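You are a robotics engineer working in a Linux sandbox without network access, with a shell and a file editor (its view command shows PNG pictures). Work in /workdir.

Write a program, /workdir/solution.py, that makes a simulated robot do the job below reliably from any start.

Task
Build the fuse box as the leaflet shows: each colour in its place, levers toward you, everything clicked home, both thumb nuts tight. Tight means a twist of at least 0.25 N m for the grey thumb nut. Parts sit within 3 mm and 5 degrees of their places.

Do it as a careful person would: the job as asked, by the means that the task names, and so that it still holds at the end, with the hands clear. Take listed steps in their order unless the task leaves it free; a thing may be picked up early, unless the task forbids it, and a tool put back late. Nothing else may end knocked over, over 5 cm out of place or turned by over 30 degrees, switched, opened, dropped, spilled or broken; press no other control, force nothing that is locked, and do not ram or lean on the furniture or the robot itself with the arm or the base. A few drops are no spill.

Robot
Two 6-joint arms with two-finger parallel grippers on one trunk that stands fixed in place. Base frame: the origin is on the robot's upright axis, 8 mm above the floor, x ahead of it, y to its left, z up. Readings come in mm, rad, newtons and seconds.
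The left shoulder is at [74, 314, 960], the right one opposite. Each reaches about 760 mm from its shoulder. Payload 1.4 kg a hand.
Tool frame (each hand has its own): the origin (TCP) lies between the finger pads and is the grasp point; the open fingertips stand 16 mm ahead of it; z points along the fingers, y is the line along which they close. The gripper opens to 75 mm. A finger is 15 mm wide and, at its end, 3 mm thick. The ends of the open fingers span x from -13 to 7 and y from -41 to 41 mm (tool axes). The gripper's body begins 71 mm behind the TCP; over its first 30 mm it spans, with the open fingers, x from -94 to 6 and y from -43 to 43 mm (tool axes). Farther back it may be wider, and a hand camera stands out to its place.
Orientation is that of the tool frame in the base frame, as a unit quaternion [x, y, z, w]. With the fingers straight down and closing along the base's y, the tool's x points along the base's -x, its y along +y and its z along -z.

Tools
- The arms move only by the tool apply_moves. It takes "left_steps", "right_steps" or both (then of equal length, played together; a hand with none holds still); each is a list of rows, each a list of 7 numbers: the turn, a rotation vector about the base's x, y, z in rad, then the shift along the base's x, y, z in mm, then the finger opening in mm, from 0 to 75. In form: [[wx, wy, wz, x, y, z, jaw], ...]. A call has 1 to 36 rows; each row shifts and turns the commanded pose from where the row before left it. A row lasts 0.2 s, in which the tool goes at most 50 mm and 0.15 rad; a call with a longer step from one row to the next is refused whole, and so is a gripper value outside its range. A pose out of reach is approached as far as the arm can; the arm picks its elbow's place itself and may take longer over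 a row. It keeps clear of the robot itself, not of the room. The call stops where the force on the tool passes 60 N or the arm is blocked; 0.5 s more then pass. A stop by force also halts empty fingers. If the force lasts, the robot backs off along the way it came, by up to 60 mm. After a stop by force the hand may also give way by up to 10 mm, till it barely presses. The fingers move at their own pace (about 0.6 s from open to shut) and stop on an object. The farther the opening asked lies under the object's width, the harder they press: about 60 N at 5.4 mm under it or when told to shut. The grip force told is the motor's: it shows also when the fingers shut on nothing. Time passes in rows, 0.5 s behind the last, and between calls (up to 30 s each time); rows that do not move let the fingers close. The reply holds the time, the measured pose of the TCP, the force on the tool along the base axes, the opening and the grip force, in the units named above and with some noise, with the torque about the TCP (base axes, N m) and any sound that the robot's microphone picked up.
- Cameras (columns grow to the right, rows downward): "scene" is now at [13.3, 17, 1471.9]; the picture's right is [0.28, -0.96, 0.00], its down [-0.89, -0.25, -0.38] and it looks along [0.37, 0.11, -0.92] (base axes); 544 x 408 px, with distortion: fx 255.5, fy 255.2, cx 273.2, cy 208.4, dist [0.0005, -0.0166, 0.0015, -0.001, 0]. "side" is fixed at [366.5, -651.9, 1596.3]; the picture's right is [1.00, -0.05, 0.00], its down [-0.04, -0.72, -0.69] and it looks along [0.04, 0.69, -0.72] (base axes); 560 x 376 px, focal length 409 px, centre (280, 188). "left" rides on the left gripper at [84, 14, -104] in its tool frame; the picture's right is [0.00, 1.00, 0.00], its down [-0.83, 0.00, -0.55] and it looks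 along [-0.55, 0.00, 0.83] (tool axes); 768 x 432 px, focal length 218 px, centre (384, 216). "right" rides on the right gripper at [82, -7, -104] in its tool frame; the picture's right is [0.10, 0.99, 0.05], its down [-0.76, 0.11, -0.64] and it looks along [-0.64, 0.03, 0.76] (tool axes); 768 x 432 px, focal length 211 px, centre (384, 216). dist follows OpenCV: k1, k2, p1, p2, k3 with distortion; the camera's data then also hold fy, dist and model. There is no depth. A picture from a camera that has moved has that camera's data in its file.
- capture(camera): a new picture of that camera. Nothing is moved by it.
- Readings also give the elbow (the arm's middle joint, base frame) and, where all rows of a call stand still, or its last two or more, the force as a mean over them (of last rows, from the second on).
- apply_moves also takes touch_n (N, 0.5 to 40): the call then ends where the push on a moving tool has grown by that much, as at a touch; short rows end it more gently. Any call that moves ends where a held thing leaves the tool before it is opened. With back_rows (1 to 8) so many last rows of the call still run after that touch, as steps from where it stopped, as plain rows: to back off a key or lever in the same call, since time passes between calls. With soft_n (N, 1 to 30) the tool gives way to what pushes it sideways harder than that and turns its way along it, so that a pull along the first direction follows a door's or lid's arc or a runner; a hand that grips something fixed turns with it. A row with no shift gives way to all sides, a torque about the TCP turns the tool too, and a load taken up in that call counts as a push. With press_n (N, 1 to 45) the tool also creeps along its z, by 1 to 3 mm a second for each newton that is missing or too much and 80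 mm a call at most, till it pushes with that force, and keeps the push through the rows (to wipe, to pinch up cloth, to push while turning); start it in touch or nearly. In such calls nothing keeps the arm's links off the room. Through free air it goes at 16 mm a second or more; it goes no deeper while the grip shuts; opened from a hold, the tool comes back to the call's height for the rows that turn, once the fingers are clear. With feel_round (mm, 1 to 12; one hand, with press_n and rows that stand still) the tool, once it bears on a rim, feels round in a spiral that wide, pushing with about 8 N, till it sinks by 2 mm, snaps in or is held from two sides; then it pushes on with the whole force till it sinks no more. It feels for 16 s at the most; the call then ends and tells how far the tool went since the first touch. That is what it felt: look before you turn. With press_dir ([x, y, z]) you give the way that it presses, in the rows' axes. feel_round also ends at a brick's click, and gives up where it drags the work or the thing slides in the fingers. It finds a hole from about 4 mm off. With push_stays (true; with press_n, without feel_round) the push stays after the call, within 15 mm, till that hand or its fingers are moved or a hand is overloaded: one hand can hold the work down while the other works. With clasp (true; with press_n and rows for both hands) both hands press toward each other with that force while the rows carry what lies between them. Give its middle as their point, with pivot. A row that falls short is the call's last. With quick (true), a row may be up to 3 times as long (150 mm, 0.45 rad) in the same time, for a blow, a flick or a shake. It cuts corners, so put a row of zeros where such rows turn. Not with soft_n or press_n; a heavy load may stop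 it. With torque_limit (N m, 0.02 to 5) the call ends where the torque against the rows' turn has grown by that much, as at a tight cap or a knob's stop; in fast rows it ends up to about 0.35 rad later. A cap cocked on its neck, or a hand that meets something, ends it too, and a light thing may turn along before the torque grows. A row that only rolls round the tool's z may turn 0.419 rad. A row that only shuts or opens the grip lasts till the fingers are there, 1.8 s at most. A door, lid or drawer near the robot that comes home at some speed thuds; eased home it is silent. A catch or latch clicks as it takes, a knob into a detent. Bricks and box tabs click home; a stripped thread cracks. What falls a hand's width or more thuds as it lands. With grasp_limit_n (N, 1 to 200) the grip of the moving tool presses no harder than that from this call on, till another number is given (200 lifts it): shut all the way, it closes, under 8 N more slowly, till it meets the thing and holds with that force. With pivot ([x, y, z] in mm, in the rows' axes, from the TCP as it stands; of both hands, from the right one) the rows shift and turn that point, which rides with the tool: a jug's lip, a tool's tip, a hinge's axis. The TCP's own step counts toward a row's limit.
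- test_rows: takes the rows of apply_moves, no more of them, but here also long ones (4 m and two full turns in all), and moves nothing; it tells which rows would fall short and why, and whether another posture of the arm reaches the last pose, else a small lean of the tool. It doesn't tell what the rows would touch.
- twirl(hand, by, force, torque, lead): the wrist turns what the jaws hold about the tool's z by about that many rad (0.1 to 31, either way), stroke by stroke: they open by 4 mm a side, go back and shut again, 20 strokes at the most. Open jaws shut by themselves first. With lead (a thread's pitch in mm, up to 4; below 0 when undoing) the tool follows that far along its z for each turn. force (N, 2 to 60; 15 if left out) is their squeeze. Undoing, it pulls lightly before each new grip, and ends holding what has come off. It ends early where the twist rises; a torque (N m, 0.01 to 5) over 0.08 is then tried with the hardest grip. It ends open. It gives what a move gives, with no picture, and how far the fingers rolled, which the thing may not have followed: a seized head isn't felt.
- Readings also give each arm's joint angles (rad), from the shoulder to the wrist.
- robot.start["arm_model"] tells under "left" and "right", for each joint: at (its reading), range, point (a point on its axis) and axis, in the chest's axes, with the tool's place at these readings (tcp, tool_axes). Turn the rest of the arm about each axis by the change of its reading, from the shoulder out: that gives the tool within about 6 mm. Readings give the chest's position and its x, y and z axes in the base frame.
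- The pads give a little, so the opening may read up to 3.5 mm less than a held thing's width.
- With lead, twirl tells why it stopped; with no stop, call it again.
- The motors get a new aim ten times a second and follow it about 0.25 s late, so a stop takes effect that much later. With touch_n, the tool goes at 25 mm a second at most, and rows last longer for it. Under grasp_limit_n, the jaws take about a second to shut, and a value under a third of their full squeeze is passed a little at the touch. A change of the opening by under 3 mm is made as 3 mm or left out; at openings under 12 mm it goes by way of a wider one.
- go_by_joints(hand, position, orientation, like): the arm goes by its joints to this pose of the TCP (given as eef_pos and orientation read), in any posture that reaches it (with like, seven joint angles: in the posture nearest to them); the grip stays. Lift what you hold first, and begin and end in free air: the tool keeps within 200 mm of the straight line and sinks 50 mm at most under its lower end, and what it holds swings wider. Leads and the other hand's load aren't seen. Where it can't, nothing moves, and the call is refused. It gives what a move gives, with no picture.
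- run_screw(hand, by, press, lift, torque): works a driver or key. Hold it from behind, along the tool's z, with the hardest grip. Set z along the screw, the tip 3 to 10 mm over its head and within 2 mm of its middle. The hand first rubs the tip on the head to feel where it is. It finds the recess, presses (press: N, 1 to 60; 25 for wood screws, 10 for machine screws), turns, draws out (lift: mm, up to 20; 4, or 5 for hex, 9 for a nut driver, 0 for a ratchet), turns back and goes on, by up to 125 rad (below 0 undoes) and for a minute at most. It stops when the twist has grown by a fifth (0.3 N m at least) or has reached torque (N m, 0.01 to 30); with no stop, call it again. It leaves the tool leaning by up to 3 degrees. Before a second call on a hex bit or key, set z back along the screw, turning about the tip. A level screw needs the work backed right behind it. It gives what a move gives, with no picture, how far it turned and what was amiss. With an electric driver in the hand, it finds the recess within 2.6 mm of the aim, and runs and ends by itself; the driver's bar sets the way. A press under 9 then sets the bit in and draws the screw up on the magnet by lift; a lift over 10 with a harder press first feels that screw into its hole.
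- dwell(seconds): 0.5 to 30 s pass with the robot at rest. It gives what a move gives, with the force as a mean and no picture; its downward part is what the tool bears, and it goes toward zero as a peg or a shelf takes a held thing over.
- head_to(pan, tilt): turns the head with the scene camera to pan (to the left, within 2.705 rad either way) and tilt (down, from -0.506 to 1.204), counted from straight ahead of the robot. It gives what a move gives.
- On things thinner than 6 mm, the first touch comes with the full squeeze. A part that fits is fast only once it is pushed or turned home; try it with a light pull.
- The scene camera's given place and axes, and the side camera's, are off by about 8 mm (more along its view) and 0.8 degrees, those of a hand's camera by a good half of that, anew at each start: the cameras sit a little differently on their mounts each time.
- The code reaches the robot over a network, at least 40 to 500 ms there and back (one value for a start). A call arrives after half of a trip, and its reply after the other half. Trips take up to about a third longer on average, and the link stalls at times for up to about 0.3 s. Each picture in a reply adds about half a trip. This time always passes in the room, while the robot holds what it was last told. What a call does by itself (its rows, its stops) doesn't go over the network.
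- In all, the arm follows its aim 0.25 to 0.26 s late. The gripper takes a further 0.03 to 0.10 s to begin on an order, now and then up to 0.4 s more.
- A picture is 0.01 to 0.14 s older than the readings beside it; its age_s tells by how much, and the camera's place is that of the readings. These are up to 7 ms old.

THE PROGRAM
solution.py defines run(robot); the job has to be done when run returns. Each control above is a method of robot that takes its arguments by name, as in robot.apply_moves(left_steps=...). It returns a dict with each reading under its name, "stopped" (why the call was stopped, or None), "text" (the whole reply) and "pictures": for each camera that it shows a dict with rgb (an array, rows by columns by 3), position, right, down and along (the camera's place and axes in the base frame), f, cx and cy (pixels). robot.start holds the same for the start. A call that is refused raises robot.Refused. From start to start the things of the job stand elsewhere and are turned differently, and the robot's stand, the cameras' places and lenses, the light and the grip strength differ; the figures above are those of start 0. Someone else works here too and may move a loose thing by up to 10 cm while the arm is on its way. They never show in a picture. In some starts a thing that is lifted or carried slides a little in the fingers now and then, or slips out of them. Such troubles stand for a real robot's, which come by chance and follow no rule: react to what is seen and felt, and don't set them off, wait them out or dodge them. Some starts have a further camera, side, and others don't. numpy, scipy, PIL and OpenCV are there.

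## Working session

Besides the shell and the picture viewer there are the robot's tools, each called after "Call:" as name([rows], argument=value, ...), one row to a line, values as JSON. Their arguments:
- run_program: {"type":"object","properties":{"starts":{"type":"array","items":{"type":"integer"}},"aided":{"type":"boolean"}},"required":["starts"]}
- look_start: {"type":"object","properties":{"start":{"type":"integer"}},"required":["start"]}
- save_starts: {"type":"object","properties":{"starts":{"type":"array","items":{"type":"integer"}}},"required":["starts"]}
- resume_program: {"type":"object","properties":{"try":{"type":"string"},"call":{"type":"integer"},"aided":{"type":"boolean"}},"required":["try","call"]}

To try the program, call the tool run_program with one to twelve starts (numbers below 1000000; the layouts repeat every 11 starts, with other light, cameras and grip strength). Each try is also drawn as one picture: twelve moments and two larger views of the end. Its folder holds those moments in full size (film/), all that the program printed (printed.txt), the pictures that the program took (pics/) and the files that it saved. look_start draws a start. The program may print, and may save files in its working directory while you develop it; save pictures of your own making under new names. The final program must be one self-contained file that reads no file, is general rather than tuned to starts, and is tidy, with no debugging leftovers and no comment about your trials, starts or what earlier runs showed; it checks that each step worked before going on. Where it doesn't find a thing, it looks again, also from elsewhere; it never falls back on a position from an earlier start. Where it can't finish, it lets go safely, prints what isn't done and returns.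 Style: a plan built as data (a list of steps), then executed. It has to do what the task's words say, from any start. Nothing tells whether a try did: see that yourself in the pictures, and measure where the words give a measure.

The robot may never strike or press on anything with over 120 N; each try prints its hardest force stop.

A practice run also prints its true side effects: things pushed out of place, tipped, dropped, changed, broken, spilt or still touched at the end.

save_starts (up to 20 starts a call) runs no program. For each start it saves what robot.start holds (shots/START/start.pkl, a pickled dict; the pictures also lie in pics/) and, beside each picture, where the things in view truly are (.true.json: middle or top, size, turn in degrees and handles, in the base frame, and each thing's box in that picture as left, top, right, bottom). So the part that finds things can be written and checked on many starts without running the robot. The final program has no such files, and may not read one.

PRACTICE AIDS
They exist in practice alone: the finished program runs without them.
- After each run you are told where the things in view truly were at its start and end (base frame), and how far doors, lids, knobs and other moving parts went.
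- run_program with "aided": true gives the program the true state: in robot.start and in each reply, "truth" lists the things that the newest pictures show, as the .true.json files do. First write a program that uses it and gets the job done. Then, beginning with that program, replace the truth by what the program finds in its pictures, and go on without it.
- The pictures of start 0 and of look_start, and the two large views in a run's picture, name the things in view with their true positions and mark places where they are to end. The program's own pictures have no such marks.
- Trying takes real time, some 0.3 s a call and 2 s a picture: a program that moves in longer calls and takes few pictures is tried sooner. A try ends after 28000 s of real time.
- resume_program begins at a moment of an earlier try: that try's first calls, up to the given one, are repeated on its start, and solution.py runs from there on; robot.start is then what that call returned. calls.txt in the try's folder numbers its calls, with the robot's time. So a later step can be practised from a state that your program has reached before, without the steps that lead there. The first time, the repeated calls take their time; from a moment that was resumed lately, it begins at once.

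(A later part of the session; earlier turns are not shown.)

```bash
cd /workdir && cat src/j_work.py src/k_job.py src/a_head.py
```

```text
# --------------------------------------------------------------------------------------------
# Handling parts
# --------------------------------------------------------------------------------------------

IN_HAND = np.array([0.8, 0.15, 0.8, 0.7 * DEG, 1.5 * DEG, 0.7 * DEG])    # how a part may shift when it is gripped
LIGHT_PUSH, FIRM_PUSH, HARD_PUSH = 5.0, 18.0, 48.0      # N
SNUG, TIGHT = 0.18, 0.42        # N m
HOLD_POINTS = [(x, -68, 42.9) for x in (-100, -50, 0, 50, 100)]     # on the cover
PATIENCE = 4        # setbacks in one step
DITHER = [(0, 0), (0, 0), (1, 0), (-1, 0), (0, 1), (0, -1), (1.7, 1), (-1.7, -1), (1.7, -1), (-1.7, 1)]


class Fitter(Crew):
    def __init__(self, robot):
        super().__init__(robot)
        self.fitted = {}

    def seat(self, step):
        """The place for a step's part, counted from the base or from the fitted part that bears it."""
        place = np.array(step.place) * self.world.scale
        for part, done in self.fitted.items():
            if done.kind == step.on:
                return part.pose @ shift(place - np.array(done.place) * self.world.scale)
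        return self.world.base.pose @ shift(place)

    def nearest_hand(self, point):
        free = [hand for hand in self.hands if not self.world.held_by(hand)]
        return min(free, key=lambda hand: np.linalg.norm(point - ROOT[hand.side]))

    def seek(self, parts):
        """Looks for lost parts: where they were last, then all over the table."""
        world, views = self.world, []
        rounds = [[(self.nearest_hand(p), np.r_[p[:2], world.ground(p)[0]], distance, UP) for distance in (240, 280, 280, 320)]
                  for p in (part.last_place for part in parts) if p is not None]
        rounds += [[(hand, *spot) for spot in self.tour(hand)] for hand in self.hands]
        for spots in rounds:
            for hand, target, distance, toward in spots:
                self.park(self.other(hand))
                views.append(self.look_at(hand, target, distance, 95, toward=toward, unlike=views))
            self.spot(Search(views, world), parts)
            if all(part.rel is not None for part in parts):
                return

    def take(self, hand, part, grasp):
        """Shuts the fingers on a part and makes it the hand's.  The pads centre it and square it up."""
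        world, grasps = self.world, grasps_of(part.kind, self.world.scale)
        G, width = grasps.poses[grasp], grasps.widths[grasp]
        self.open(hand, 0, grasp_limit_n=20 if grasps.by_teeth[grasp] else 200)
        if not width - 4.5 < hand.width < width + 5 or hand.width < 0.8:
            missed = f'the fingers shut to {hand.width:.1f} mm, not {width:.1f} mm'
            self.open(hand, max(width, hand.width) + 9)
            if not isinstance(part.parent, Hand):
                world.lose(part)
            raise Setback(missed)
        off = gap(shift(PAD_MIDDLE), inv(hand.pose) @ part.pose @ G @ shift(PAD_MIDDLE)) * [1, 0, 1, 0, 1, 0]
        pads = hand.pose @ shift(PAD_MIDDLE)
        world.put(part, pads @ twist(off) @ shift(-PAD_MIDDLE) @ inv(G), hand, IN_HAND, pads)
        part.grasp, part.grip_width = grasp, hand.width

    def pick(self, part, leg):
        world, hand, grasps = self.world, leg.hand, grasps_of(part.kind, self.world.scale)
        self.park(self.other(hand))
        world.put(part, leg.pose, part.parent, spread(1.5, 60 / part.shape.radius, 0.4))
        relief, opening = world.relief(), grasps.askew(part.pose, leg.skew)[1][leg.grasp]

        def tool():
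            return off_ground(world, *grasps.askew(part.pose, leg.skew))[leg.grasp]

        hand.jaw = opening
        hand.open_to(opening)
        height = self.clear_above(hand, raised(tool(), 16), relief)[2, 3] - tool()[2, 3]
        self.travel(hand, raised(tool(), height), relief)
        views = [self.examine(hand, part)]
        for side in (1, -1):
            if part.doubts.max() > -0.3:
                self.go_before(hand, part.centre, 170, toward=side * part.pose[:3, 2] * [1, 1, 0] + 0.7 * UP, unlike=views)
                views.append(self.examine(hand, part))
        if len(views) > 1:
            hand.jaw = opening
            self.travel(hand, raised(tool(), height), relief)
            self.look(hand)
        self.settle(hand, raised(tool(), height - 6), 1.0)
        self.look(hand)
        self.settle(hand, raised(tool(), height - 6), 1.0)
        self.step(hand, (6 - height) * UP, 8)
        self.look(hand)
        if self.settle(hand, tool(), 0.8, tries=3) > 2.5:
            raise Setback(f'the fingers do not get round the {part.kind}')
        if grasps.by_teeth[leg.grasp]:
            self.step(hand, 3.5 * part.pose[:3, 2] - 2.5 * UP, 2)
        self.take(hand, part, leg.grasp)
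        self.step(hand, 3 * UP, 3)
        self.line(hand, self.clear_above(hand, self.aimed_pose(hand), world.relief()), 12)
        self.check_grip(hand)
        self.examine(hand, part)

    def drag(self, part, leg):
        """Sets the shut fingertips lightly on a part and slides it along."""
        world, hand, relief = self.world, leg.hand, self.world.relief()
        self.park(self.other(hand))
        self.open(hand, 0)
        world.put(part, leg.pose, world.board, spread(2, 80 / part.shape.radius, 0.15))
        tip = lowest_tip(leg.tool)

        def tool(height):
            moved = apply(part.pose @ inv(leg.pose) @ leg.tool - leg.tool, tip)
            return shift(moved * [1, 1, 0] + height * UP) @ leg.tool

        self.travel(hand, self.clear_above(hand, tool(16), relief), relief)
        self.examine(hand, part)
        self.line(hand, tool(4), 8)
        self.look(hand)
        self.settle(hand, tool(2), 1.0, [tip], 4)
        loads = [braced(hand.side, hand.aim, share * LIGHT_PUSH * UP, tip) for share in np.linspace(0, 1, 5)]
        way = self.straight(hand, raised(self.aimed_pose(hand), -2), shift(leg.way) @ tool(0), 7)
        loads += [braced(hand.side, aim, LIGHT_PUSH * (UP - 0.3 * unit(leg.way)), tip) for aim in way]
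        self.play(hand, loads, rest=2, slack=30)
        self.play(hand, between(hand.aim, way[-1], 4, 1), slack=30)
        world.put(part, shift(leg.way) @ part.pose, world.board, spread(4, 5, 0.1))
        self.line(hand, self.clear_above(hand, raised(self.aimed_pose(hand), 16), world.relief()), 6)
        self.examine(hand, part)

    def check_grip(self, hand):
        part = self.world.held_by(hand)
        if part and hand.width < min(0.8 + part.grip_width / 4, part.grip_width - 0.8):
            self.world.lose(part)
            raise Setback(f'the {part.kind} has slipped out')

    def check_hold(self, hand, part, *things):
        """Sees how the part sits in the fingers."""
        self.check_grip(hand)
        self.world.loosen(part, IN_HAND * 0.5, hand.pose @ shift(PAD_MIDDLE))
        self.look(hand, part, *things)

    def let_go(self, hand, part, parent, T):
        """Opens the fingers and lifts them.  The part is expected to come to rest at T."""
        self.open(hand, max(hand.width + 9, 15))
        distance, angle = apart(part.pose, T)
        self.line(hand, raised(self.aimed_pose(hand), 10), 10)
        self.world.put(part, T, parent, spread(1 + distance / 3, 50 / part.shape.radius + angle / 2))
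        self.line(hand, self.clear_above(hand, raised(self.aimed_pose(hand), 5), self.world.relief()), 10)
        self.look(hand, self.world.base, part)

    def lay(self, part, leg):
        world, hand, relief = self.world, part.parent, self.world.relief()
        self.park(self.other(hand))
        self.travel(hand, self.clear_above(hand, leg.pose @ inv(part.rel), relief), relief)
        self.check_hold(hand, part)
        self.settle(hand, raised(leg.pose @ inv(part.rel), 4), 1.5, apply(part.rel, part.shape.corners))
        self.lower(hand, (leg.pose @ inv(part.rel))[2, 3] - 0.7)
        self.ease(hand)
        self.let_go(hand, part, world.board, part.pose)

    def hand_over(self, part, leg):
        world, giver, taker, grasps = self.world, part.parent, leg.hand, grasps_of(part.kind, self.world.scale)
        G, relief = grasps.poses[leg.grasp], world.relief()
        self.park(taker)
        self.travel(giver, leg.pose @ inv(part.rel), relief)
        self.check_hold(giver, part)
        taker.jaw = grasps.openings[leg.grasp] + 4
        self.travel(taker, part.pose @ G @ shift(0, 0, -60), relief)
        self.examine(taker, part)
        for back, tolerance in ((35, 3), (18, 1.2), (0, 0.8)):
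            self.settle(taker, part.pose @ G @ shift(0, 0, -back), tolerance)
            self.look(taker)
        self.look(giver)
        self.settle(taker, part.pose @ G, 0.8)
        self.take(taker, part, leg.grasp)
        self.open(giver, giver.width + 12)
        self.line(giver, self.aimed_pose(giver) @ shift(0, 0, -50), 12)
        self.look(giver)
        self.park(giver)

    def fit(self, part, leg, step):
        """Lowers a held part into its place, a little to another side each time that it does not go in."""
        world, hand, relief, snaps = self.world, part.parent, self.world.relief(), self.snaps

        def tool(height, x=0.0, y=0.0):
            return self.seat(step) @ shift(x, y, height) @ leg.pose @ inv(part.rel)

        def align(T, tolerance, tries=8):
            self.settle(hand, T, tolerance, apply(part.rel, part.shape.corners), tries)

        def look(*things):
            for eye in eyes:
                self.look(eye, *things)

        def height():
            corners = apply(part.rel, part.shape.corners)
            return np.percentile((apply(hand.pose, corners) - apply(tool(0), corners))[:, 2], 70)

        self.park(self.other(hand))
        self.travel(hand, self.clear_above(hand, tool(step.entry, step.aside), relief), relief)
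        self.jog(0.5)
        self.check_hold(hand, part, world.base)
        for level in np.arange(step.entry + 2, height() + 12, 16)[::-1]:
            align(tool(min(level, max(height(), step.entry + 2)), step.aside), 1.8, 3)
        vain_pushes = 0
        for x, y in DITHER:
            eyes = self.watch(hand, part) + [hand]
            for tolerance in (1.0, 0.6):
                look()
                align(tool(step.entry, x + step.aside / 10, y), tolerance)
            self.lower(hand, tool(step.release)[2, 3])
            if height() > step.release + step.proud:
                self.rub(hand, part)
                self.lower(hand, tool(step.release)[2, 3])
            world.loosen(part, IN_HAND, hand.pose @ shift(PAD_MIDDLE))
            look()
            if height() < step.release + 4.5:
                self.park(self.other(hand))
                force = min(HARD_PUSH, 4 / abs(leverage(hand.side, hand.arm.q, PAD_MIDDLE)[3:, 2]).max())
                if not step.snaps or self.snaps > snaps or self.press(hand, force, PAD_MIDDLE):
                    break
                vain_pushes += 1
                if force < 0.9 * HARD_PUSH or vain_pushes == 3:
                    break
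            self.step(hand, (tool(max(step.entry + 1, height() + 3))[2, 3] - self.aimed_pose(hand)[2, 3]) * UP, 6)
            self.jog(1.0)
            self.check_hold(hand, part, world.base)
        else:
            self.lay(part, Route(world, part, None, []).put_down())
            raise Setback(f'the {part.kind} does not go into its place')
        self.ease(hand)
        self.let_go(hand, part, world.base, self.seat(step) @ shift(0, 0, step.thread) @ leg.pose)

        def home():
            return self.snaps > snaps if step.snaps else self.in_place(part, step)

        if step.push and not home():
            self.push_home(part, step)
        if not home():
            raise Setback(f'the {part.kind} is not home')

    def jog(self, size):
        """Allows for the box, and the cover on it, having been pushed a little."""
        for thing in [self.world.base, *(part for part in self.fitted if part.kind == 'cover')]:
            self.world.loosen(thing, spread(size, 0.4 * size, 0.1))

    def in_place(self, part, step):
        """Whether a part is seen to sit in its place, or on the thread over it."""
        middle = shift(part.shape.middle)
        offs = [gap(self.seat(step) @ middle, part.pose @ twin @ middle) for twin in KINDS[part.kind].twins]
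        off = min(offs, key=lambda off: np.linalg.norm(off[3:]))
        if step.thread:
            off[2], off[5] = max(off[2] - step.thread - 2, 0), 0
        return part.seen and np.linalg.norm(off[:3]) < 2.5 and np.linalg.norm(off[3:]) < (4.5 + step.thread) * DEG

    def watch(self, hand, part):
        """Brings the other hand's camera to see a held part from the side.  Lists that hand if it gets there."""
        watcher, top = self.other(hand), apply(part.pose, part.shape.high * UP)
        side = unit(np.cross(UP, hand.camera.pose[:3, 3] - hand.pose[:3, 3]))
        try:
            self.go_before(watcher, top, 190, toward=side * np.sign(side @ (ROOT[watcher.side] - top)) + UP)
        except Setback:
            return []
        return [watcher]

    def lower(self, hand, level):
        """Goes down in short steps till the tool is at a level, or touches something."""
        for _ in range(12):
            if hand.force[2] < TOUCH and hand.pose[2, 3] > level + 0.7:
                self.step(hand, max(level - hand.pose[2, 3], -4) * UP, 2, rest=2)

    def rub(self, hand, part):
        """Circles and twists a part that bears lightly on a rim, so that it finds its way in."""
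        start, centre = self.aimed_pose(hand), shift(part.centre)
        sizes, angles = np.sin(np.linspace(0, np.pi, 24)), np.arange(24) * 50 * DEG
        moves = [shift(2.8 * size * np.cos(a), 2.8 * size * np.sin(a), 0) @ turn('z', 1.2 * size * np.sin(0.6 * a))
                 for size, a in zip(sizes, angles)]
        self.play(hand, [self.aim_for(hand, centre @ move @ inv(centre) @ start) for move in moves], rest=2)
        self.jog(0.5)

    def touch(self, hands, thing, points, avoided=None):
        """Sets a hand's shut fingertips on one of some points of a thing, clear of the other hand's `avoided` poses."""
        world, relief, ways = self.world, self.world.relief(), []
        for hand, point in itertools.product(hands, points):
            poses = facing(hand.side, apply(thing.pose, point)) @ LEANS @ shift(0, 0, -TIP)
            cost = reach_cost(hand, poses) + relief.cost(raised(poses, 5), 0) + 8 * (1 + poses[:, 2, 2]) + abs(poses[:, 2, 1])
            if avoided is not None:
                room = least_gap(arm_balls(hand.side, poses), arm_balls(self.other(hand).side, avoided)).min(1)
                cost += np.where(room > 35, 100 / np.maximum(room, 35), np.inf)
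            ways.append((cost.min(), hand, inv(thing.pose) @ poses[np.argmin(cost)]))
        cost, hand, G = min(ways, key=lambda way: way[0])
        if not np.isfinite(cost):
            return None
        self.park(self.other(hand))
        self.open(hand, 0)
        high = self.clear_above(hand, thing.pose @ G, relief)
        height = high[2, 3] - (thing.pose @ G)[2, 3]
        self.travel(hand, high, relief)
        self.look(hand, world.base)
        self.settle(hand, raised(thing.pose @ G, height - 5), 1.0, [[0, 0, TIP]])
        self.step(hand, (5 - height) * UP, 4)
        self.lower(hand, hand.pose[2, 3] - 8)
        return hand

    def push_home(self, part, step):
        """Pushes a part down with shut fingertips."""
        world = self.world
        proud = part.centre[2] - apply(self.seat(step), part.shape.middle)[2]
        point = apply(inv(part.pose) @ raised(self.seat(step), proud), np.array(step.push) * world.scale)
        hand = self.touch(self.hands, part, [point])
        if hand:
            self.press(hand, HARD_PUSH if step.snaps else FIRM_PUSH, [0, 0, TIP])
            self.step(hand, 25 * UP)
            world.put(part, raised(part.pose, -proud), world.base, spread(2, 2))
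            self.look(hand, world.base)

    @contextmanager
    def pressing(self, hand, force, point):
        """Pushes straight down ever harder, till something snaps home or the force is reached, and later eases off."""
        snaps, start, load = self.snaps, hand.aim, np.zeros(3)
        out = unit((apply(hand.pose, WRIST) - ROOT[hand.side]) * [1, 1, 0])
        try:
            for _ in range(16):
                if self.snaps > snaps or hand.force[2] > force - 1.5:
                    break
                aside = hand.force * [1, 1, 0] - 0.75 * out * (out @ hand.force)    # friction shows most along the arm
                load += min(4.5, force - hand.force[2]) * UP - 0.6 * aside
                self.play(hand, between(hand.aim, braced(hand.side, start, load, point), 5, 2.5), rest=2)
            yield
        finally:
            self.play(hand, between(hand.aim, start, 8, 4), rest=2)

    def press(self, hand, force, point):
        snaps = self.snaps
        with self.pressing(hand, force, point):
            return self.snaps > snaps

    def ease(self, hand):
        for _ in range(5):
            if hand.force[2] > 3:
                self.step(hand, 0.55 * hand.force[2] * UP, 6, rest=2)

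    def longest_stroke(self, step, relief, opening):
        """The hand and grasp that turn a nut the farthest in one stroke, and the stroke's headings."""
        found, headings = [], np.arange(540, 0, -7.5)
        for hand, lean in itertools.product(self.hands, range(-20, 56, 5)):
            G = shift(0, 0, 13) @ turn('y', 180 - lean) @ shift(-PAD_MIDDLE)
            poses = self.seat(step) @ np.array([turn('z', heading) for heading in headings]) @ G
            cost = np.maximum(reach_cost(hand, poses), reach_cost(hand, raised(poses, 15))) + relief.cost(poses, opening)
            for count in range(4, 25):
                worst = np.lib.stride_tricks.sliding_window_view(cost, count).max(1)
                first = np.argmin(worst)
                found.append((worst[first] + 60 / count + abs(lean) / 50, hand, G, headings[first:first + count]))
        cost, *stroke = min(found, key=lambda stroke: stroke[0])
        if not np.isfinite(cost):
            raise Setback('no hand can turn the nut')
        return stroke

    def tighten(self, part, step):
        """Screws a nut down while the other hand holds the box."""
        world, opening = self.world, 2 * part.shape.high[0] + 9
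        hand, G, headings = self.longest_stroke(step, world.relief([part]), opening)
        cover = next(thing for thing in self.fitted if thing.kind == 'cover')

        def tool(heading):
            return self.seat(step) @ turn('z', heading) @ G

        stroke = np.array([raised(tool(heading), height) for heading in headings for height in (0, 50)])
        helper = self.touch([self.other(hand)], cover, np.array(HOLD_POINTS) * world.scale, stroke)
        if not helper:
            self.park(self.other(hand))
        with self.pressing(helper, FIRM_PUSH, [0, 0, TIP]) if helper else nullcontext():
            hand.jaw = opening
            self.travel(hand, self.clear_above(hand, raised(tool(headings[0]), 20), world.relief()), world.relief())
            self.look(hand, world.base)
            self.settle(hand, raised(tool(headings[0]), 18), 1.5, [PAD_MIDDLE], 3)
            self.line(hand, tool(headings[0]), 8)
            tight = any(self.turn_nut(hand, part, tool, headings, turned > 8 * 360)
                        for turned in np.arange(0, 11 * 360, np.ptp(headings)))
            self.line(hand, self.clear_above(hand, raised(self.aimed_pose(hand), 20), world.relief()), 10)
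            self.park(hand)
        if not tight:
            raise Setback('the nut does not get tight')

    def turn_nut(self, hand, part, tool, headings, overdue):
        """One stroke with a grip that slips before the thread is hurt, and a hard one if the nut is snug."""
        opening = hand.jaw

        def swivel(headings, **options):
            return self.play(hand, [self.aim_for(hand, tool(heading)) for heading in headings], **options)

        def grip(force):
            self.world.loosen(part, spread(0.2, 0.3, 3), part.pose)
            self.jog(0.3)
            self.look(hand)
            self.settle(hand, tool(headings[0]), 1.5, [PAD_MIDDLE], 2)
            self.open(hand, 0, grasp_limit_n=force)

        def go_back():
            self.open(hand, opening)
            at = np.argmin([apart(tool(heading), hand.pose)[1] for heading in headings])
            aims = [self.aim_for(hand, tool(heading)) for heading in headings[at::-1]]
            self.play(hand, between(hand.aim, aims[0], 20) + aims[1:])

        grip(18)
        snug = swivel(headings, torque_limit=SNUG + 0.04)['stopped'] or hand.torque[2] > SNUG or overdue
        print('nut', hand.torque, hand.force.round(), hand.width, snug, _fmt(inv(tool(0)) @ part.pose), _fmt(self.world.base.rel))
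        go_back()
        if not snug:
            return False
        grip(200)
        twists = [0.0]
        for heading in np.arange(headings[0], headings[-1], -2.0)[1:]:
            swivel([heading], rest=2)
            twists.append(hand.torque[2])
            if np.mean(twists[-2:]) >= TIGHT or len(twists) > 8 and max(twists[-3:]) < SNUG - 0.04:
                break
        print('final', twists)
        if np.mean(twists[-2:]) < TIGHT:
            go_back()
            return False
        swivel([heading + 2])
        self.open(hand, opening)
        return True

    def bring(self, step):
        """Takes a part of the step's kind from where it lies to its place.  Tells whether that has worked."""
        actions = {'drag': self.drag, 'pick': self.pick, 'lay': self.lay, 'pass': self.hand_over}
        shunned, part, leg, setbacks = [], None, None, 0
        for _ in range(60):
            try:
                if leg and leg.then and sits_well(self.world, part):
                    leg = leg.then
                else:
                    part, leg = self.choose(step, shunned)
                if leg.action == 'pick':
                    shunned.append((leg.hand, leg.grasp))
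                if leg.action in actions:
                    actions[leg.action](part, leg)
                    continue
                self.fit(part, leg, step)
                if step.thread:
                    self.tighten(part, step)
                self.fitted[part] = step
                return True
            except Setback as trouble:
                print(f'{step.kind}: {trouble}')
                leg, setbacks = None, setbacks + 1
                if setbacks > PATIENCE:
                    break
        return False

    def choose(self, step, shunned):
        """The part that is easiest to bring, and its next leg."""
        for hand in self.hands:
            self.check_grip(hand)
        loose = [part for part in self.world.parts if part.kind == step.kind and part not in self.fitted]
        if all(part.rel is None for part in loose):
            self.seek(loose)
        held = [part for part in loose if isinstance(part.parent, Hand)]
        goal = raised(self.seat(step), step.release)
        routes = [Route(self.world, part, goal, shunned) for part in held or loose if part.rel is not None]
        ways = [(route.part, leg) for route in routes if (leg := route.next_leg())]
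        if ways:
            return min(ways, key=lambda way: way[1].cost)
        if held:
            return held[0], routes[0].put_down()
        for route in routes:
            self.world.lose(route.part)
        raise Setback('no way to bring it is found' if routes else 'it is not in sight')

    def withdraw(self):
        """Lays down what the hands hold, and takes them away from the work."""
        for hand in sorted(self.hands, key=lambda hand: not self.world.held_by(hand)):
            with suppress(Setback):
                self.check_grip(hand)
                if part := self.world.held_by(hand):
                    self.lay(part, Route(self.world, part, None, []).put_down())
            with suppress(Setback):
                self.open(hand, max(hand.width + 9, 15))
                self.park(hand)


# --------------------------------------------------------------------------------------------
# The job
# --------------------------------------------------------------------------------------------

@dataclass(frozen=True)
class Step:
    kind: str
    place: tuple            # in the box
    entry: float            # the height over its place at which the part is lined up
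    aside: float = 0.0      # how far to the right it stays until then, to pass its neighbour
    release: float = 0.0    # the height at which it is let go, if the fingers cannot follow it down
    push: tuple = None      # the point on it where fingertips can push it home
    snaps: bool = False     # whether it clicks when it is home
    proud: float = 1.6      # how high it may stand before that push without being caught on a rim
    on: str = None          # the fitted part that bears it, if that has some play
    thread: float = 0.0     # the height from which it is screwed down


def device_step(kind, slot, entry=8):
    return Step(kind, (slot * PITCH, 0, 6.2), entry, aside=4, push=(0, 3, 64), snaps=True, proud=4.5)


PLAN = [
    Step('grommet', (-43.5, 80.25, 5), 20, release=8, push=(0, 0, 16.2)),
    Step('grommet', (43.5, 80.25, 5), 20, release=8, push=(0, 0, 16.2)),
    Step('earth bar', (0, EARTH_Y, 15.8), 12, push=(0, 0, 15), snaps=True, proud=3.5),
    device_step('switch', -4.5),
    *[device_step(colour, slot) for slot, colour in enumerate(ROW[:-1], -3)],
    device_step(ROW[-1], 5, entry=22),
    Step('brown busbar', (0, -39.1, 48.8), 9, push=(0, 0, 11)),
    Step('blue busbar', (0, 39.1, 48.8), 9, push=(0, 0, 11)),
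    Step('cover', (0, 0, 22.3), 19, push=(0, -30, 42.9)),
    Step('strip', (0, STRIP_Y, 65.2), 5, push=(0, 0, 9.8), snaps=True, proud=4.5, on='cover'),
    Step('nut', (-STUD_X, STUD_Y, 65.2), 16, release=7, thread=7),
    Step('nut', (STUD_X, STUD_Y, 65.2), 16, release=7, thread=7),
]


def run(robot):
    fitter, steps = Fitter(robot), list(PLAN)
    try:
        fitter.survey()
        while steps and fitter.bring(steps[0]):
            steps.pop(0)
        fitter.withdraw()
    except Setback as trouble:
        print(trouble)
    print('Not fitted: ' + ', '.join(step.kind for step in steps) if steps else 'The fuse box is built.')
"""Builds the fuse box shown on the leaflet with a two-armed robot.

Every thing is known as a solid model.  Models are drawn as a camera would see them and fitted
to the edges in its pictures, which gives the things' poses and corrects the arms' own readings.
The job is a list of steps (PLAN).  For each step a route of grasps is searched that brings the
part from where it lies to its place; the route is carried out by sight and touch, and checked.

Lengths are in mm.  A pose is a 4 x 4 matrix in the robot's base frame.
"""
import itertools
from contextlib import contextmanager, nullcontext, suppress
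from dataclasses import dataclass
from functools import cache, cached_property

import cv2
import numpy as np
from scipy.ndimage import gaussian_filter
from scipy.spatial.distance import cdist
from scipy.spatial.transform import Rotation
```

```bash
cd /workdir && cat src/c2_kinds.py dev/mock.py dev/runmock.py exp/all.py exp/mix.py dev/tail.py dev/build.py
```

```text
@dataclass
class Patch:
    """A box on a part whose two sides along `axis` can be pinched."""
    axis: str
    x: object
    y: object
    z: object
    cost: float = 0.0
    skews: str = ''         # an axis about which the fingers may be askew at first, as the part will follow


@dataclass
class Kind:
    solids: list
    count: int = 1
    paints: tuple = ()      # the colours that it is sought by
    rests: tuple = ()       # the ways in which it can lie, upright first
    twins: tuple = ()       # the turns that leave it as it was
    patches: tuple = ()
    heft: float = 0.01      # cost for each mm that it is held off its middle
    lays: tuple = ()        # the ways in which it is safely laid down, if not all of them
    gaps: tuple = ()        # of a comb, whose teeth can be pinched in pairs

    @cached_property
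    def look_alikes(self):
        """The turns about its middle that change it, but leave it in about the same space."""
        shape, found = Shape(self.solids), [np.eye(4)]
        size = shape.high - shape.low
        for R in Rotation.create_group('O').as_matrix():
            known = any(np.allclose((T @ twin)[:3, :3], R, atol=1e-6) for T in found for twin in self.twins)
            if not known and abs(abs(R @ size) - size).max() < 14:
                found.append(shift(shape.middle) @ pose(R) @ shift(-shape.middle))
        return found[1:]

    def unlikeliness(self, T):
        """Log odds against a pose: things seldom lie on their heads."""
        return 0.5 * (max((T @ twin)[2, 2] for twin in self.twins) < -0.7)


UPRIGHT = (np.eye(4),)
HALF_TURN = UPRIGHT + (turn('z', 180),)
ROLLED = UPRIGHT + (turn('x', 90), turn('x', 180))


def device_kind(solids, count, paint, half):
    patches = [Patch('y', half, 21.6, (42.6, 64)), Patch('x', half, 21.6, (40, 64), 0.5),
               Patch('x', half, 43.5, (5, 42.6), 1)]
    patches += [Patch('z', half, (k * 21.6, k * 43.5), (0, 42.6), 1) for k in (-1, 1)]
    return Kind(solids, count, (paint,), UPRIGHT + (turn('y', 90), turn('y', -90)), UPRIGHT, patches, 0.02)


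def busbar_kind(colour):
    teeth = np.arange(-4, 5) * PITCH
    patches = [Patch('y', 78.1, 2.8, (0, 11), 0, 'x')]
    patches += [Patch('z', (x - 6, x + 6), 2.8, (-7.7, 11), 1, 'y') for x in teeth[[0, 1, 7, 8]]]
    return Kind(busbar_model(colour), 1, (colour,), ROLLED, HALF_TURN, patches,
                lays=(turn('x', 90), turn('x', -90)), gaps=tuple(teeth[1:] - PITCH / 2))


KINDS = {
    'board': Kind(board_model()),
    'base': Kind(base_model()),
    'cover': Kind(cover_model(), 1, ('white',), UPRIGHT, UPRIGHT,
                  [Patch('x', (k * 108.8, k * 119.4), (-37.4, 13.3), (42.9, 57)) for k in (-1, 1)], 0.03),
    'strip': Kind(strip_model(), 1, ('red', 'yellow'), ROLLED[:2] + (turn('x', -90),), UPRIGHT,
                  [Patch('y', 95.7, 7.7, (0, 9.8)), Patch('y', 95.7, 7.7, (3, 9.8)), Patch('z', 95.7, 7.7, (0, 9.8))]),
    **{colour: device_kind(breaker_model(colour, top), ROW.count(colour), colour, 8.35)
       for colour, top in dict(blue=69.6, red=70.6, yellow=68.6, green=67.6, orange=66.7).items()},
    'blue busbar': busbar_kind('blue'),
    'brown busbar': busbar_kind('brown'),
    'earth bar': Kind(earth_model(), 1, ('fir',), ROLLED, HALF_TURN,
                      [Patch('y', 53, 5.5, (0, 10.7)), Patch('z', 48.4, 5.5, (0, 15))]),
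    'grommet': Kind(grommet_model(), 2, ('black',), ROLLED[:2],
                    HALF_TURN + tuple(shift(0, 0, 16.2) @ turn(axis, 180) for axis in 'xy'),
                    [Patch(axis, 17.2, 5.6, (0, 16.2), cost) for axis, cost in dict(y=0, x=1.5, z=1).items()]),
    'switch': device_kind(switch_model(), 1, 'white', 17),
    'nut': Kind(nut_model(), 2, ('slate',), ROLLED[::2], tuple(turn('z', a) for a in range(0, 360, 30)),
                [Patch('y', 7, 13, (6.3, 17))], 0.1),
}
class Mock:
    class Refused(Exception): pass
    def __init__(s,st,layout):
        s.start=dict(shot(st)); s.rng=np.random.default_rng(st); s.calls=0; s.pics=0; s.clock=0
        s.aim={h:reading_pose(s.start,h) for h in SIDES}; s.at=dict(s.aim); s.w={h:75. for h in SIDES}; s.held={h:None for h in SIDES}
        s.mount={h:inv(s.aim[h])@View(s.start['pictures'][h]).told for h in SIDES}
        s.scale,s.B=layout['scale'],layout['board']; s.sh={k:Shape(KINDS[k].solids,s.scale) for k in KINDS}
        s.things=[[k,T.copy()] for k,T in layout['parts']]
        s.fixed=[(s.sh['board'],s.B),(s.sh['base'],s.B),(Shape(table_model()),s.B),(Shape(leaflet_model(208,'white')),s.B@layout.get('leaflet',shift(-45,240,TABLE_Z)))]
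    def true(s,h):
        a=Arm(None,h); a.read(joints(h,s.at[h])[0]); return a.pose
    def reply(s,text=''):
        r=dict(stopped=None,text=text,clock=s.clock,pictures={})
        for h in SIDES:
            r.update({h+'_eef_pos':s.at[h][:3,3].round(1),h+'_orientation':Rotation.from_matrix(s.at[h][:3,:3]).as_quat().round(3),h+'_gripper_width':s.w[h],h+'_wrist_force':np.zeros(3),h+'_mean force':np.zeros(3),h+'_ft_torque':np.zeros(3),h+'_grasp_force':0})
        return r
    def head_to(s,**k): return s.reply()
    def apply_moves(s,left_steps=None,right_steps=None,**kw):
        s.calls+=1; text=''
        for h,rows in zip(SIDES,(left_steps,right_steps)):
            if not rows: continue
            assert len(rows)<=36; s.clock+=.2*len(rows)+.7; moved=False
            for r in rows:
                r=np.array(r); assert np.linalg.norm(r[:3])<=.15 and np.linalg.norm(r[3:6])<=50 and 0<=r[6]<=75,r
                s.aim[h]=nudge(s.aim[h],np.roll(r[:6],3)); moved|=abs(r[:6]).max()>1e-6
                if joints(h,s.aim[h])[1]<-1: text='out of reach'
            if moved: s.at[h]=nudge(s.aim[h],s.rng.normal(size=6)*spread(.4,.12))
            jaw=rows[-1][6]; T=s.true(h)
            if s.held[h]:
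                s.held[h][0][1]=T@s.held[h][1]
                if jaw>s.w[h]: s.held[h]=None; s.w[h]=jaw
            else:
                if jaw<s.w[h]:
                    g=np.mgrid[-6:7:1.5,-s.w[h]/2:s.w[h]/2:.2,2:15:.7].reshape(3,-1).T
                    for t in s.things:
                        if np.linalg.norm(t[1][:3,3]-T[:3,3])>160: continue
                        m=s.sh[t[0]].depth(apply(inv(t[1])@T,g))>0
                        if m.any() and 'busbar' in t[0] and abs(T[:3,1]@t[1][:3,0])>.95: s.held[h]=(t,inv(T)@raised(t[1],-2.5)@shift(0,0,1.5)); jaw=23*s.scale; break
                        if m.any():
                            rel=inv(T)@t[1]; k=abs(rel[1,:3]).argmax(); c=g[m].mean(0)
                            if t[0]!='nut': rel=shift(c)@pose(Rotation.align_vectors([[0,1,0]],[rel[:3,k]*np.sign(rel[1,k])])[0].as_matrix())@shift(-c)@rel
                            y=g[s.sh[t[0]].depth(apply(inv(rel),g))>0,1]; rel=shift(0,-(y.max()+y.min())/2,0)@rel
                            s.held[h]=(t,rel); t[1]=T@rel; jaw=np.ptp(y); break
                s.w[h]=jaw
        for t in s.things:
            for step in PLAN:
                S=s.B@shift(np.array(step.place)*s.scale); d=(inv(S)@t[1])[:3]@[*s.sh[t[0]].middle,1]-s.sh[t[0]].middle
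                if step.kind==t[0] and np.linalg.norm(d[:2])<3:
                    if step.snaps and d[2]<1.5 and len(t)<3: t.append(1); text='heard: snap'
                    if not any(x and x[0] is t for x in s.held.values()): t[1]=raised(t[1],-d[2])
        r=s.reply(text)
        if 'torque_limit' in kw:
            s.strokes=getattr(s,'strokes',0)+1
            if s.strokes%3==0: r['stopped']='torque'
        if kw.get('grasp_limit_n'): s.hard=kw['grasp_limit_n']==200
        for h in SIDES:
            if getattr(s,'hard',0) and s.held[h] and s.held[h][0][0]=='nut' and not kw: r[h+'_ft_torque']=np.array([0,0,.5])
        return r
    def capture(s,camera):
        s.pics+=1; p=dict(s.start['pictures'][camera]); p['dist']=None; v=View(p)
        if camera in SIDES:
            P=s.at[camera]@s.mount[camera]; p.update(position=P[:3,3],right=P[:3,0],down=P[:3,1],along=P[:3,2]); v.pose=s.true(camera)@s.mount[camera]
        items=s.fixed+[(s.sh[k],T) for k,T,*_ in s.things]+[(Shape(fingers_model(s.w[h],range(3))+palm_model(s.w[h])),s.true(h)) for h in SIDES]
        p['rgb']=np.clip(Drawing(v,items).rgb,0,255).astype(np.uint8)
        return dict(stopped=None,text='',pictures={camera:p})
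"""runmock.py SV first last : runs PLAN[first:last] on a mock, earlier parts placed"""
exec(open('/workdir/dev/lib.py').read()); exec(open('/workdir/dev/mock.py').read()); exec(open('/workdir/dev/trace.py').read())
_drag=Fitter.drag; _braced=braced; PEND=[]
def _d(self,part,leg): PEND[:]=[(min((t for t in self.robot.things if t[0]==part.kind),key=lambda t:apart(t[1],part.pose)[0]),leg.way)]; _drag(self,part,leg)
def braced(*a):
    while PEND: t,w=PEND.pop(); t[1]=shift(w)@t[1]
    return _braced(*a)
Fitter.drag=_d
def topview(F,name='a',extra=()):
    W=F.world; v=View(dict(rgb=np.zeros((420,1200,3),np.uint8),f=3000,cx=600,cy=290,right=[1,0,0],down=[0,-1,0],along=[0,0,-1],position=[0,0,3000])); v.pose=W.board.pose@v.pose
    return np.clip(Drawing(v,W.items()[:-1]+list(extra)).rgb,0,255).astype(np.uint8)
def mockup(a,first):
    F0=load_state(open(f'/workdir/dev/sv/{a}.ck','rb').read()); W0=F0.world; st=int(a.split('_')[1])
    M=Mock(st%11,dict(scale=W0.scale,board=W0.board.pose,parts=[],leaflet=W0.leaflet_rel)); F=Fitter(M); W=F.world
    W.correct(np.r_[W0.scale-1,np.zeros(STATES-1)]); W.put(W.board,W0.board.pose,None,spread(0,0)); W.put(W.base,W0.board.pose,W.board,spread(0,0)); W.doubt(); W.cov*=.02; W.fix_scale(); W.leaflet_rel=W0.leaflet_rel
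    for p,q in zip(W.parts,W0.parts):
        if q.rel is not None: W.put(p,q.pose,W.board,spread(1,1))
        if q.rel is not None and flat_pose(W,p) is not None: W.put(p,flat_pose(W,p),W.board,spread(1,1))
    for step in PLAN[:first]:
        p=[p for p in W.parts if p.kind==step.kind and p not in F.fitted][0]; F.fitted[p]=step; W.put(p,F.seat(step),W.base,spread(.3,.3))
    M.things=[[p.kind,p.pose.copy()]+[1]*(p in F.fitted) for p in W.parts if p.rel is not None]
    return F,M
if len(sys.argv)>3:
  first,last=map(int,sys.argv[1:3])
  for a in sys.argv[3:]:
    F,M=mockup(a,first); t=time.time()
    for step in PLAN[first:last]:
        if not F.bring(step): print('FAILED',step.kind)
    print('start',a,'calls',M.calls,'pics',M.pics,'time',round(time.time()-t),flush=True)
def experiment(F):
    for step in PLAN:
        if step in F.fitted.values(): continue
        if not F.bring(step):
            say('failed', step.kind, F.robot.n)
            if any(F.world.held_by(h) for h in F.hands) or 'busbar' not in step.kind: break
def experiment(F):
    for step in PLAN if layout(F) in (6,8) else PLAN[:3]+PLAN[15:]:
        if not F.bring(step):
            say('failed', step.kind, F.robot.n)
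            if any(F.world.held_by(h) for h in F.hands): break

def _hooks():
    look = Crew.look
    def look2(self, hand, *a, **k):
        v = look(self, hand, *a, **k); W = self.world
        self.robot.note(cam=v.pose, gain=hand.gain, palette=hand.palette, scale=W.scale, leaflet=W.leaflet_rel,
                        things=[(t.kind, t.pose, t.shown, t.support, getattr(t.parent, 'side', None)) for t in W.known()],
                        hands={h.side: (h.pose, h.width) for h in self.hands})
        return v
    Crew.look = look2
    def wrap(name):
        f = getattr(Fitter, name)
        def g(self, *a, **k):
            open(f'ck{self.robot.n - 1:04d}_{name}.bin', 'wb').write(dump_state(self))
            return f(self, *a, **k)
        setattr(Fitter, name, g)
    for n in CHECKPOINTS:
        if hasattr(Fitter, n): wrap(n)
CHECKPOINTS = ('pick', 'lay', 'hand_over', 'fit', 'tighten', 'push_home', 'drag')
_hooks()
_run = run
import builtins
_R = [None]
def print(*a, **k):
    log(f'[{_R[0].n}] !!', *a)
def say(*a):
    log('##', *a); builtins.print(*a)
def run(robot):
    R = Rec(robot); t = _time.process_time(); _TR[0] = open('trace.txt', 'w'); _R[0] = R
    try:
        if RESUME:
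            R.n = RESUME[0] + 1; F = load_state(base64.b64decode(RESUME[1]), R)
        else:
            F = Fitter(R); F.survey(); open(f'ck{R.n - 1:04d}_survey.bin', 'wb').write(dump_state(F))
            log('missing', [p.kind for p in F.world.parts if p.rel is None], f'scale {F.world.scale:.3f}')
        experiment(F)
    except BaseException:
        say(traceback.format_exc()[-700:])
    say(f'calls {R.n} cpu {_time.process_time() - t:.0f}'); R.flush()
def layout(F):
    T=[t for e in F.robot.log for t in e['r'].get('truth',[]) if 'cover' in t['name']]
    C={0:(619,-78),1:(624,-45),3:(555,-375),6:(665,-181),8:(601,-93)}
    return min(C,key=lambda k:np.linalg.norm(np.array(T[0]['centre'][:2])-C[k]))
"""build.py [final] | [exp file] [run start call]"""
import sys, glob, base64
src = ''.join(open(f).read() for f in sorted(glob.glob('/workdir/src/*.py'), key=lambda f: f.replace('_', ' ')))
a = sys.argv[1:]
if a != ['final']:
    for n in ('rec', 'trace', 'ckpt', 'tail'): src += open(f'/workdir/dev/{n}.py').read()
    src += '\n' + open(f'/workdir/exp/{a[0]}.py').read()
    resume = None
    if len(a) > 1:
        f = glob.glob(f'/workdir/runs/{int(a[1]):03d}_start{a[2]}*/ck{int(a[3]):04d}_*.bin')[0]; print(f)
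        resume = (int(a[3]), base64.b64encode(open(f, 'rb').read()))
    src += f'\nRESUME = {resume!r}\n'
compile(src, 'solution.py', 'exec'); open('/workdir/solution.py', 'w').write(src); print(len(src))
```

```bash
cd /workdir && cat src/g_world.py; cat q; grep -n "^def " dev/lib.py
```

```text
# --------------------------------------------------------------------------------------------
# What is where: one Kalman filter over the arms' errors and the poses of all things
# --------------------------------------------------------------------------------------------

STATES = 1 + 6 * 32     # the kit's scale, then blocks of six numbers


def spread(mm, degrees, level=1.0):
    """Six standard deviations.  A small `level` is for a thing that stays flat on what bears it."""
    return np.array([mm, mm, mm * level, degrees * DEG * level, degrees * DEG * level, degrees * DEG])


class Frame:
    """An uncertain pose, kept relative to whatever carries it."""

    def __init__(self, slot, parent=None, rel=None):
        self.slot, self.parent, self.rel = slot, parent, rel

    @property
    def pose(self):
        return self.parent.pose @ self.rel if self.parent else self.rel

    def motion(self):
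        """How each state moves this frame."""
        J = self.parent.motion() if self.parent else np.zeros((6, STATES))
        J[:, self.slot] += screws(self.pose)
        return J

    def correct(self, change):
        if self.rel is not None:
            self.rel = self.rel @ twist(change[self.slot])


class Thing(Frame):
    """A frame with a shape.  `shown` edge points were looked for last, and the share `support` found."""

    def __init__(self, slot, kind, shape):
        super().__init__(slot)
        self.kind, self.shape, self.shown, self.support = kind, shape, 0, 0.0
        self.last_place = self.grasp = self.grip_width = None
        self.doubts = np.zeros(1)       # the log odds of each look-alike of its pose

    @property
    def centre(self):
        return apply(self.pose, self.shape.middle)

    @property
    def seen(self):
        return self.shown >= 12 and self.support >= 0.16


class Arm:
    """An arm whose joints truly stand off their readings, by an offset and by sagging."""

    def __init__(self, slot, side):
        self.slot, self.side = slot, side
        self.errors = np.r_[np.zeros(6), 0, 0.08, 0, 0.32, 0.15, 0] * DEG
        self.q = self.pose = self.screws = None

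    def bends(self, q):
        return self.errors[:6] + self.errors[6:] * torques(self.side, q)

    def read(self, q):
        self.q = q
        self.pose, points, axes = linkage(self.side, q + self.bends(q))
        self.screws = np.c_[np.cross(points, axes), axes].T

    def motion(self):
        J = np.zeros((6, STATES))
        J[:, self.slot] = np.c_[self.screws, self.screws * torques(self.side, self.q)]
        return J

    def correct(self, change):
        self.errors = self.errors + change[self.slot]
        self.read(self.q)


class Hand(Frame):
    """The true tool frame of an arm, with its camera and its fingers."""

    def __init__(self, world, side, start):
        super().__init__(world.claim(), Arm(world.claim(12), side), np.eye(4))
        self.side, self.arm, self.width = side, self.parent, None
        self.mount = inv(reading_pose(start, side)) @ View(start['pictures'][side]).told
        self.camera = Frame(world.claim(), self, self.mount)
        self.fingers = Thing(world.claim(), 'fingers', None)
        self.fingers.parent, self.fingers.rel = self, np.eye(4)
        self.gain, self.palette = np.ones(3, np.float32), np.array(list(PAINTS.values()), np.float32)
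        self.read(start)
        self.looked_from, self.aim, self.jaw = self.arm.q, reading_pose(start, side), 75.0

    def read(self, reading):
        self.arm.read(joints(self.side, reading_pose(reading, self.side))[0])
        self.open_to(reading[self.side + '_gripper_width'])
        self.force = np.array(reading.get(self.side + '_mean force', reading[self.side + '_wrist_force']))
        self.torque = np.array(reading[self.side + '_ft_torque'])

    def open_to(self, width):
        if self.width is None or abs(width - self.width) > 0.05:
            self.width = width
            self.fingers.shape, self.palm = Shape(fingers_model(width, range(3))), Shape(palm_model(width))

    def reach(self, T):
        """The joint readings that put the tool truly at these poses, and the margin of reach."""
        if T.ndim > 2:
            return joints(self.side, T, self.arm.bends(STRETCHED))
        T = T @ inv(self.rel)
        return joints(self.side, T, self.arm.bends(joints(self.side, T, self.arm.bends(self.arm.q))[0]))

    def items(self):
        return [(self.fingers.shape, self.pose), (self.palm, self.pose)]


def reading_pose(reading, side):
    return pose(Rotation.from_quat(reading[side + '_orientation']).as_matrix(), reading[side + '_eef_pos'])


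class World:
    def __init__(self, start):
        self.scale, self.cov, self.claimed = 1.0, np.zeros((STATES, STATES)), 1
        self.hands = {side: Hand(self, side, start) for side in SIDES}
        self.chance = np.random.default_rng(0)
        self.table, self.trunk = Shape(table_model()), Shape(trunk_model())
        self.leaflet, self.leaflet_rel = Shape(leaflet_model(230, 'unknown')), shift(-45, 238, TABLE_Z)
        self.things = [Thing(self.claim(), name, Shape(kind.solids))
                       for name, kind in KINDS.items() for _ in range(kind.count)]
        self.board, self.base, *self.parts = self.things

    def claim(self, count=6):
        self.claimed += count
        return slice(self.claimed - count, self.claimed)

    def doubt(self):
        """Keeps the estimates of the arms, the board and the base, but trusts them no more than at first."""
        deviations = np.zeros(STATES)
        deviations[0] = 0.03
        for hand in self.hands.values():
            deviations[hand.arm.slot] = np.array([2, 1, 1, 2.5, 2, 2.5, 0, 0.04, 0.08, 0.1, 0.3, 0]) * DEG
            deviations[hand.camera.slot] = spread(3.5, 0.5)
        deviations[self.board.slot] = spread(20, 3) * [1, 1, 0.6, 0, 0, 1]
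        deviations[self.base.slot] = spread(1.5, 1, 0.05)
        self.cov = np.diag(deviations ** 2)

    def known(self):
        return [thing for thing in self.things if thing.rel is not None]

    def kit_shapes(self):
        return [self.base.shape, self.board.shape, self.table]

    def scenery(self):
        return [(self.trunk, np.eye(4)), (self.table, self.board.pose), (self.leaflet, self.board.pose @ self.leaflet_rel)]

    def held_by(self, hand):
        return next((part for part in self.known() if part.parent is hand), None)

    def items(self, without=()):
        """What stands and lies about, as shapes with poses."""
        resting = [thing for thing in self.known() if thing not in without and not isinstance(thing.parent, Hand)]
        return [(thing.shape, thing.pose) for thing in resting] + self.scenery()

    def moving_items(self):
        held = [part for part in self.known() if isinstance(part.parent, Hand)]
        return [(part.shape, part.pose) for part in held] + [item for hand in self.hands.values() for item in hand.items()]

    def relief(self, without=(), extra=()):
        return Relief([*self.items(without), *extra], self.board.pose @ turn('z', rotvec(self.base.rel)[2] / DEG))

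    def ground(self, points):
        """The height of the board or table under points, and whether they are over the open table."""
        x, y, _ = apply(inv(self.board.pose), points).T / self.scale
        on_board = (abs(x) < BOARD_X) & (y > BOARD_Y[0]) & (y < BOARD_Y[1])
        level = self.board.pose[2, 3] + np.where(on_board, BOARD_Z * self.scale, TABLE_Z)
        return level, (x > -620) & (x < 560) & (points[..., 0] > 200) & (y < np.where(abs(x + 45) < 245, 255, 330))

    def put(self, thing, T, parent, deviations, about=None):
        """Gives a thing a new pose and carrier."""
        thing.parent, thing.rel = parent, inv(parent.pose) @ T if parent else T
        self.cov[thing.slot] = self.cov[:, thing.slot] = 0
        self.loosen(thing, deviations, about)

    def lose(self, thing):
        thing.last_place = thing.centre
        thing.parent = thing.rel = None
        self.cov[thing.slot] = self.cov[:, thing.slot] = 0

    def loosen(self, frame, deviations, about=None):
        """Allows for a motion along and about the axes of `about` (by default upright, at its centre)."""
        A = screws(inv(frame.pose) @ (shift(frame.centre) if about is None else about)) * deviations
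        self.cov[frame.slot, frame.slot] += A @ A.T

    def relative_motion(self, frame, other):
        return screws(inv(frame.pose)) @ (frame.motion() - other.motion())

    def correct(self, change):
        for hand in self.hands.values():
            for frame in (hand.arm, hand, hand.camera):
                frame.correct(change)
        for thing in self.things:
            thing.correct(change)
        if change[0]:
            self.scale *= 1 + change[0]
            for thing in self.things:
                thing.shape = Shape(KINDS[thing.kind].solids, self.scale)

    def fix_scale(self):
        self.cov -= np.outer(self.cov[0], self.cov[0]) / self.cov[0, 0]
        self.cov[0] = self.cov[:, 0] = 0

    def enter(self, hand, view):
        """Puts the hand where it took the view.  What is unexplained of its pose fades as it moves."""
        hand.arm.read(joints(hand.side, view.told @ inv(hand.mount))[0])
        for each in self.hands.values():
            keep = 0.95 * np.exp(-np.linalg.norm(each.arm.q - each.looked_from) / 0.6)
            each.rel, each.looked_from = twist(keep * gap(np.eye(4), each.rel)), each.arm.q
            self.cov[each.slot] *= keep
            self.cov[:, each.slot] *= keep
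            self.loosen(each, spread(0.6, 0.2) * np.sqrt(1 - keep ** 2), each.pose @ shift(WRIST))
        view.pose = hand.camera.pose

    def assume(self, hand, thing, T):
        """Shifts the estimates so that the hand's camera has the thing about where T appears now."""
        J = self.relative_motion(thing, hand.camera)
        S = J @ self.cov @ J.T + np.diag(spread(3, 3, 5) ** 2)
        self.correct(self.cov @ J.T @ np.linalg.solve(S, gap(np.eye(4), inv(thing.pose) @ T)))

    def catch_up(self, hand, view, thing):
        """Follows a thing that has slid, on what bears it or between the fingers.  Tells whether it has."""
        others = [item for item in self.items() + self.moving_items() if item[0] is not thing.shape]
        if isinstance(thing.parent, Hand):
            about, steps = thing.parent.pose @ shift(PAD_MIDDLE), np.array([10, 0, 10, 0, 25 * DEG, 0])
        else:
            about, steps = shift(thing.centre), np.array([16, 16, 0, 0, 0, 14 / thing.shape.radius])

        def edges(T, reach):
            item = thing.shape, T
            return Edges(Drawing(view, [item] + others, view.window([item], 8)), 0, reach)

        def fitted(T, rounds):
            for size, reach in rounds:
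                found = edges(T, reach)
                if len(found.points) < 20:
                    return T, 0.0
                T = T @ twist(found.likeliest(T, (screws(inv(T) @ about) * steps * size)[:, steps > 0]))
            A = screws(inv(T) @ about) * spread(1.2, 1.2)
            return T, adjust([[edges(T, 3)]], [T], np.zeros(6), A @ A.T)[2][0]

        (near, stayed), (far, slid) = fitted(thing.pose, [(0.12, 4)]), fitted(thing.pose, [(1, 28), (0.3, 10)])
        if slid < max(1.15 * stayed + 0.02, 0.22) or max(apart(near, far)) < 1.5:
            return False
        thing.rel = inv(thing.parent.pose) @ far
        self.loosen(thing, steps * 0.15, about)
        return True

    def observe(self, hand, view):
        """Fits everything that the view shows to its edges, and corrects the estimates by that."""
        moved, things = np.zeros(STATES), [hand.fingers] + self.known()
        others = [(hand.palm, hand.pose)] + self.scenery()
        others += [item for other in self.hands.values() if other is not hand for item in other.items()]
        for limit in (12, 10, 8, 6, 4, 3):
            view.pose, others[0] = hand.camera.pose, (hand.palm, hand.pose)
            drawing = Drawing(view, [(thing.shape, thing.pose) for thing in things] + others)
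            sights = {thing: self._sight(hand, thing, drawing, i, limit) for i, thing in enumerate(things)}
            used = [thing for thing in things if thing.shown >= 12]
            while used:
                J = np.vstack([sights[thing][0] for thing in used])
                S = J @ self.cov @ J.T + np.diag(np.tile(spread(0.2, 0.15) ** 2, len(used)))
                x, information, support = adjust([[sights[t][1]] for t in used], [t.pose for t in used], -J @ moved, S)
                for thing, share in zip(used, support):
                    thing.support = share
                if all(thing.seen for thing in used) or abs(x).max() > 8:
                    break
                used = [thing for thing in used if thing.seen]
            if not used:
                self.correct(-moved)
                break
            change = self.cov @ J.T @ np.linalg.solve(S, x + J @ moved) - moved
            self.correct(change)
            moved += change
            if abs(x.reshape(-1, 6) * [1, 1, 1, 50, 50, 50]).max() < 1.2:
                break
        if used:
            gain = J.T @ information @ np.linalg.solve(np.eye(len(S)) + S @ information, J)
            self.cov -= self.cov @ (gain + gain.T) / 2 @ self.cov
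        view.pose, view.own = hand.camera.pose, self.moving_items()

    def _sight(self, hand, thing, drawing, index, limit):
        """How the states move a thing in the picture, and its edges, sought as far off as it may be."""
        J = self.relative_motion(thing, hand.camera)
        eye = apply(inv(thing.pose), drawing.view.pose[:3, 3])
        if thing is not hand.fingers:
            J[:3, 0] = eye
        variance = np.diag(J @ self.cov @ J.T)
        doubt = np.sqrt(variance[:3].max() + variance[3:].max() * min(thing.shape.radius, 150) ** 2)
        edges = Edges(drawing, index, int(np.clip(2 + 2.5 * doubt * drawing.view.f / np.linalg.norm(eye), 3, limit)))
        thing.shown, thing.support = len(edges.points), 0.0
        return J, edges
#!/bin/bash
OMP_NUM_THREADS=1 python3 /workdir/dev/q.py "$1"
5:def rundir(run,start=None): return glob.glob(f'/workdir/runs/{run:03d}_start'+('*' if start is None else str(start)))[0]
6:def overlay(v,E,s=2,win=None,Ms=None):
13:def loadlog(run,start=None):
17:def decode(p): return dict(p,rgb=cv2.imdecode(p['rgb'],1)[:,:,::-1].copy())
18:def logviews(run,st,flipped=False):
28:def load9(st):
36:def fmt(T): return f"{T[:3,3].round(1).tolist()} {np.degrees(rotvec(T)).round(1).tolist()}"
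37:def ck(run,st,n): return load_state(open(glob.glob(rundir(run,st)+f'/ck{n:04d}_*')[0],'rb').read())
38:def extra_text(r):
40:def calls(L,a,b,name=None):
52:def eview(e):
57:def kshape(k,s): return Shape(KINDS[k].solids,s)
58:def eitems(e):
61:def show(L,ns,name='a',win=(234,20,534,220),s=2,mode='side',cols=None):
74:def moves(L,name,tol=1.6):
81:def sounds(L): print([(e['n'],extra_text(e['r'])[:60]) for e in L if extra_text(e['r'])])
82:def tcalls(L,a,b,name,ref=None):
105:def crops(items,name='a',size=300,cols=4,mode='side',margin=10):
115:def near(L,kind,d=200):
119:def cap(L,n): return min((e for e in L if 'things' in e),key=lambda e:abs(e['n']-n+.1))
```

```bash
cd /workdir && ./q "
sys.argv=['x']; exec(open('dev/runmock.py').read())
ims=[]
for a,first in (('9_5',0),('9_5',13),('17_3',14)):
    F,M=mockup(a,first); ims.append(topview(F))
    print(a,[(p.kind,p.centre.round()) for p in F.world.parts if 'busbar' in p.kind or p.kind=='nut'])
Image.fromarray(np.vstack(ims)).save('v/a.png')
"
```

```text
9_5 [('blue busbar', array([ 703., -124.,  737.])), ('brown busbar', array([640., -75., 745.])), ('nut', array([685.,  50., 751.])), ('nut', array([656.,  81., 751.]))]
9_5 [('blue busbar', array([ 703., -124.,  737.])), ('brown busbar', array([640., -75., 745.])), ('nut', array([685.,  50., 751.])), ('nut', array([656.,  81., 751.]))]
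17_3 [('blue busbar', array([ 658., -115.,  745.])), ('brown busbar', array([467., -73., 794.])), ('nut', array([720., 128., 751.])), ('nut', array([688.,  89., 751.]))]Traceback (most recent call last):
  File "/workdir/dev/q.py", line 1, in <module>
    exec(open('/workdir/dev/lib.py').read()); exec(sys.argv[1])
                                              ~~~~^^^^^^^^^^^^^
  File "<string>", line 7, in <module>
NameError: name 'Image' is not defined
```

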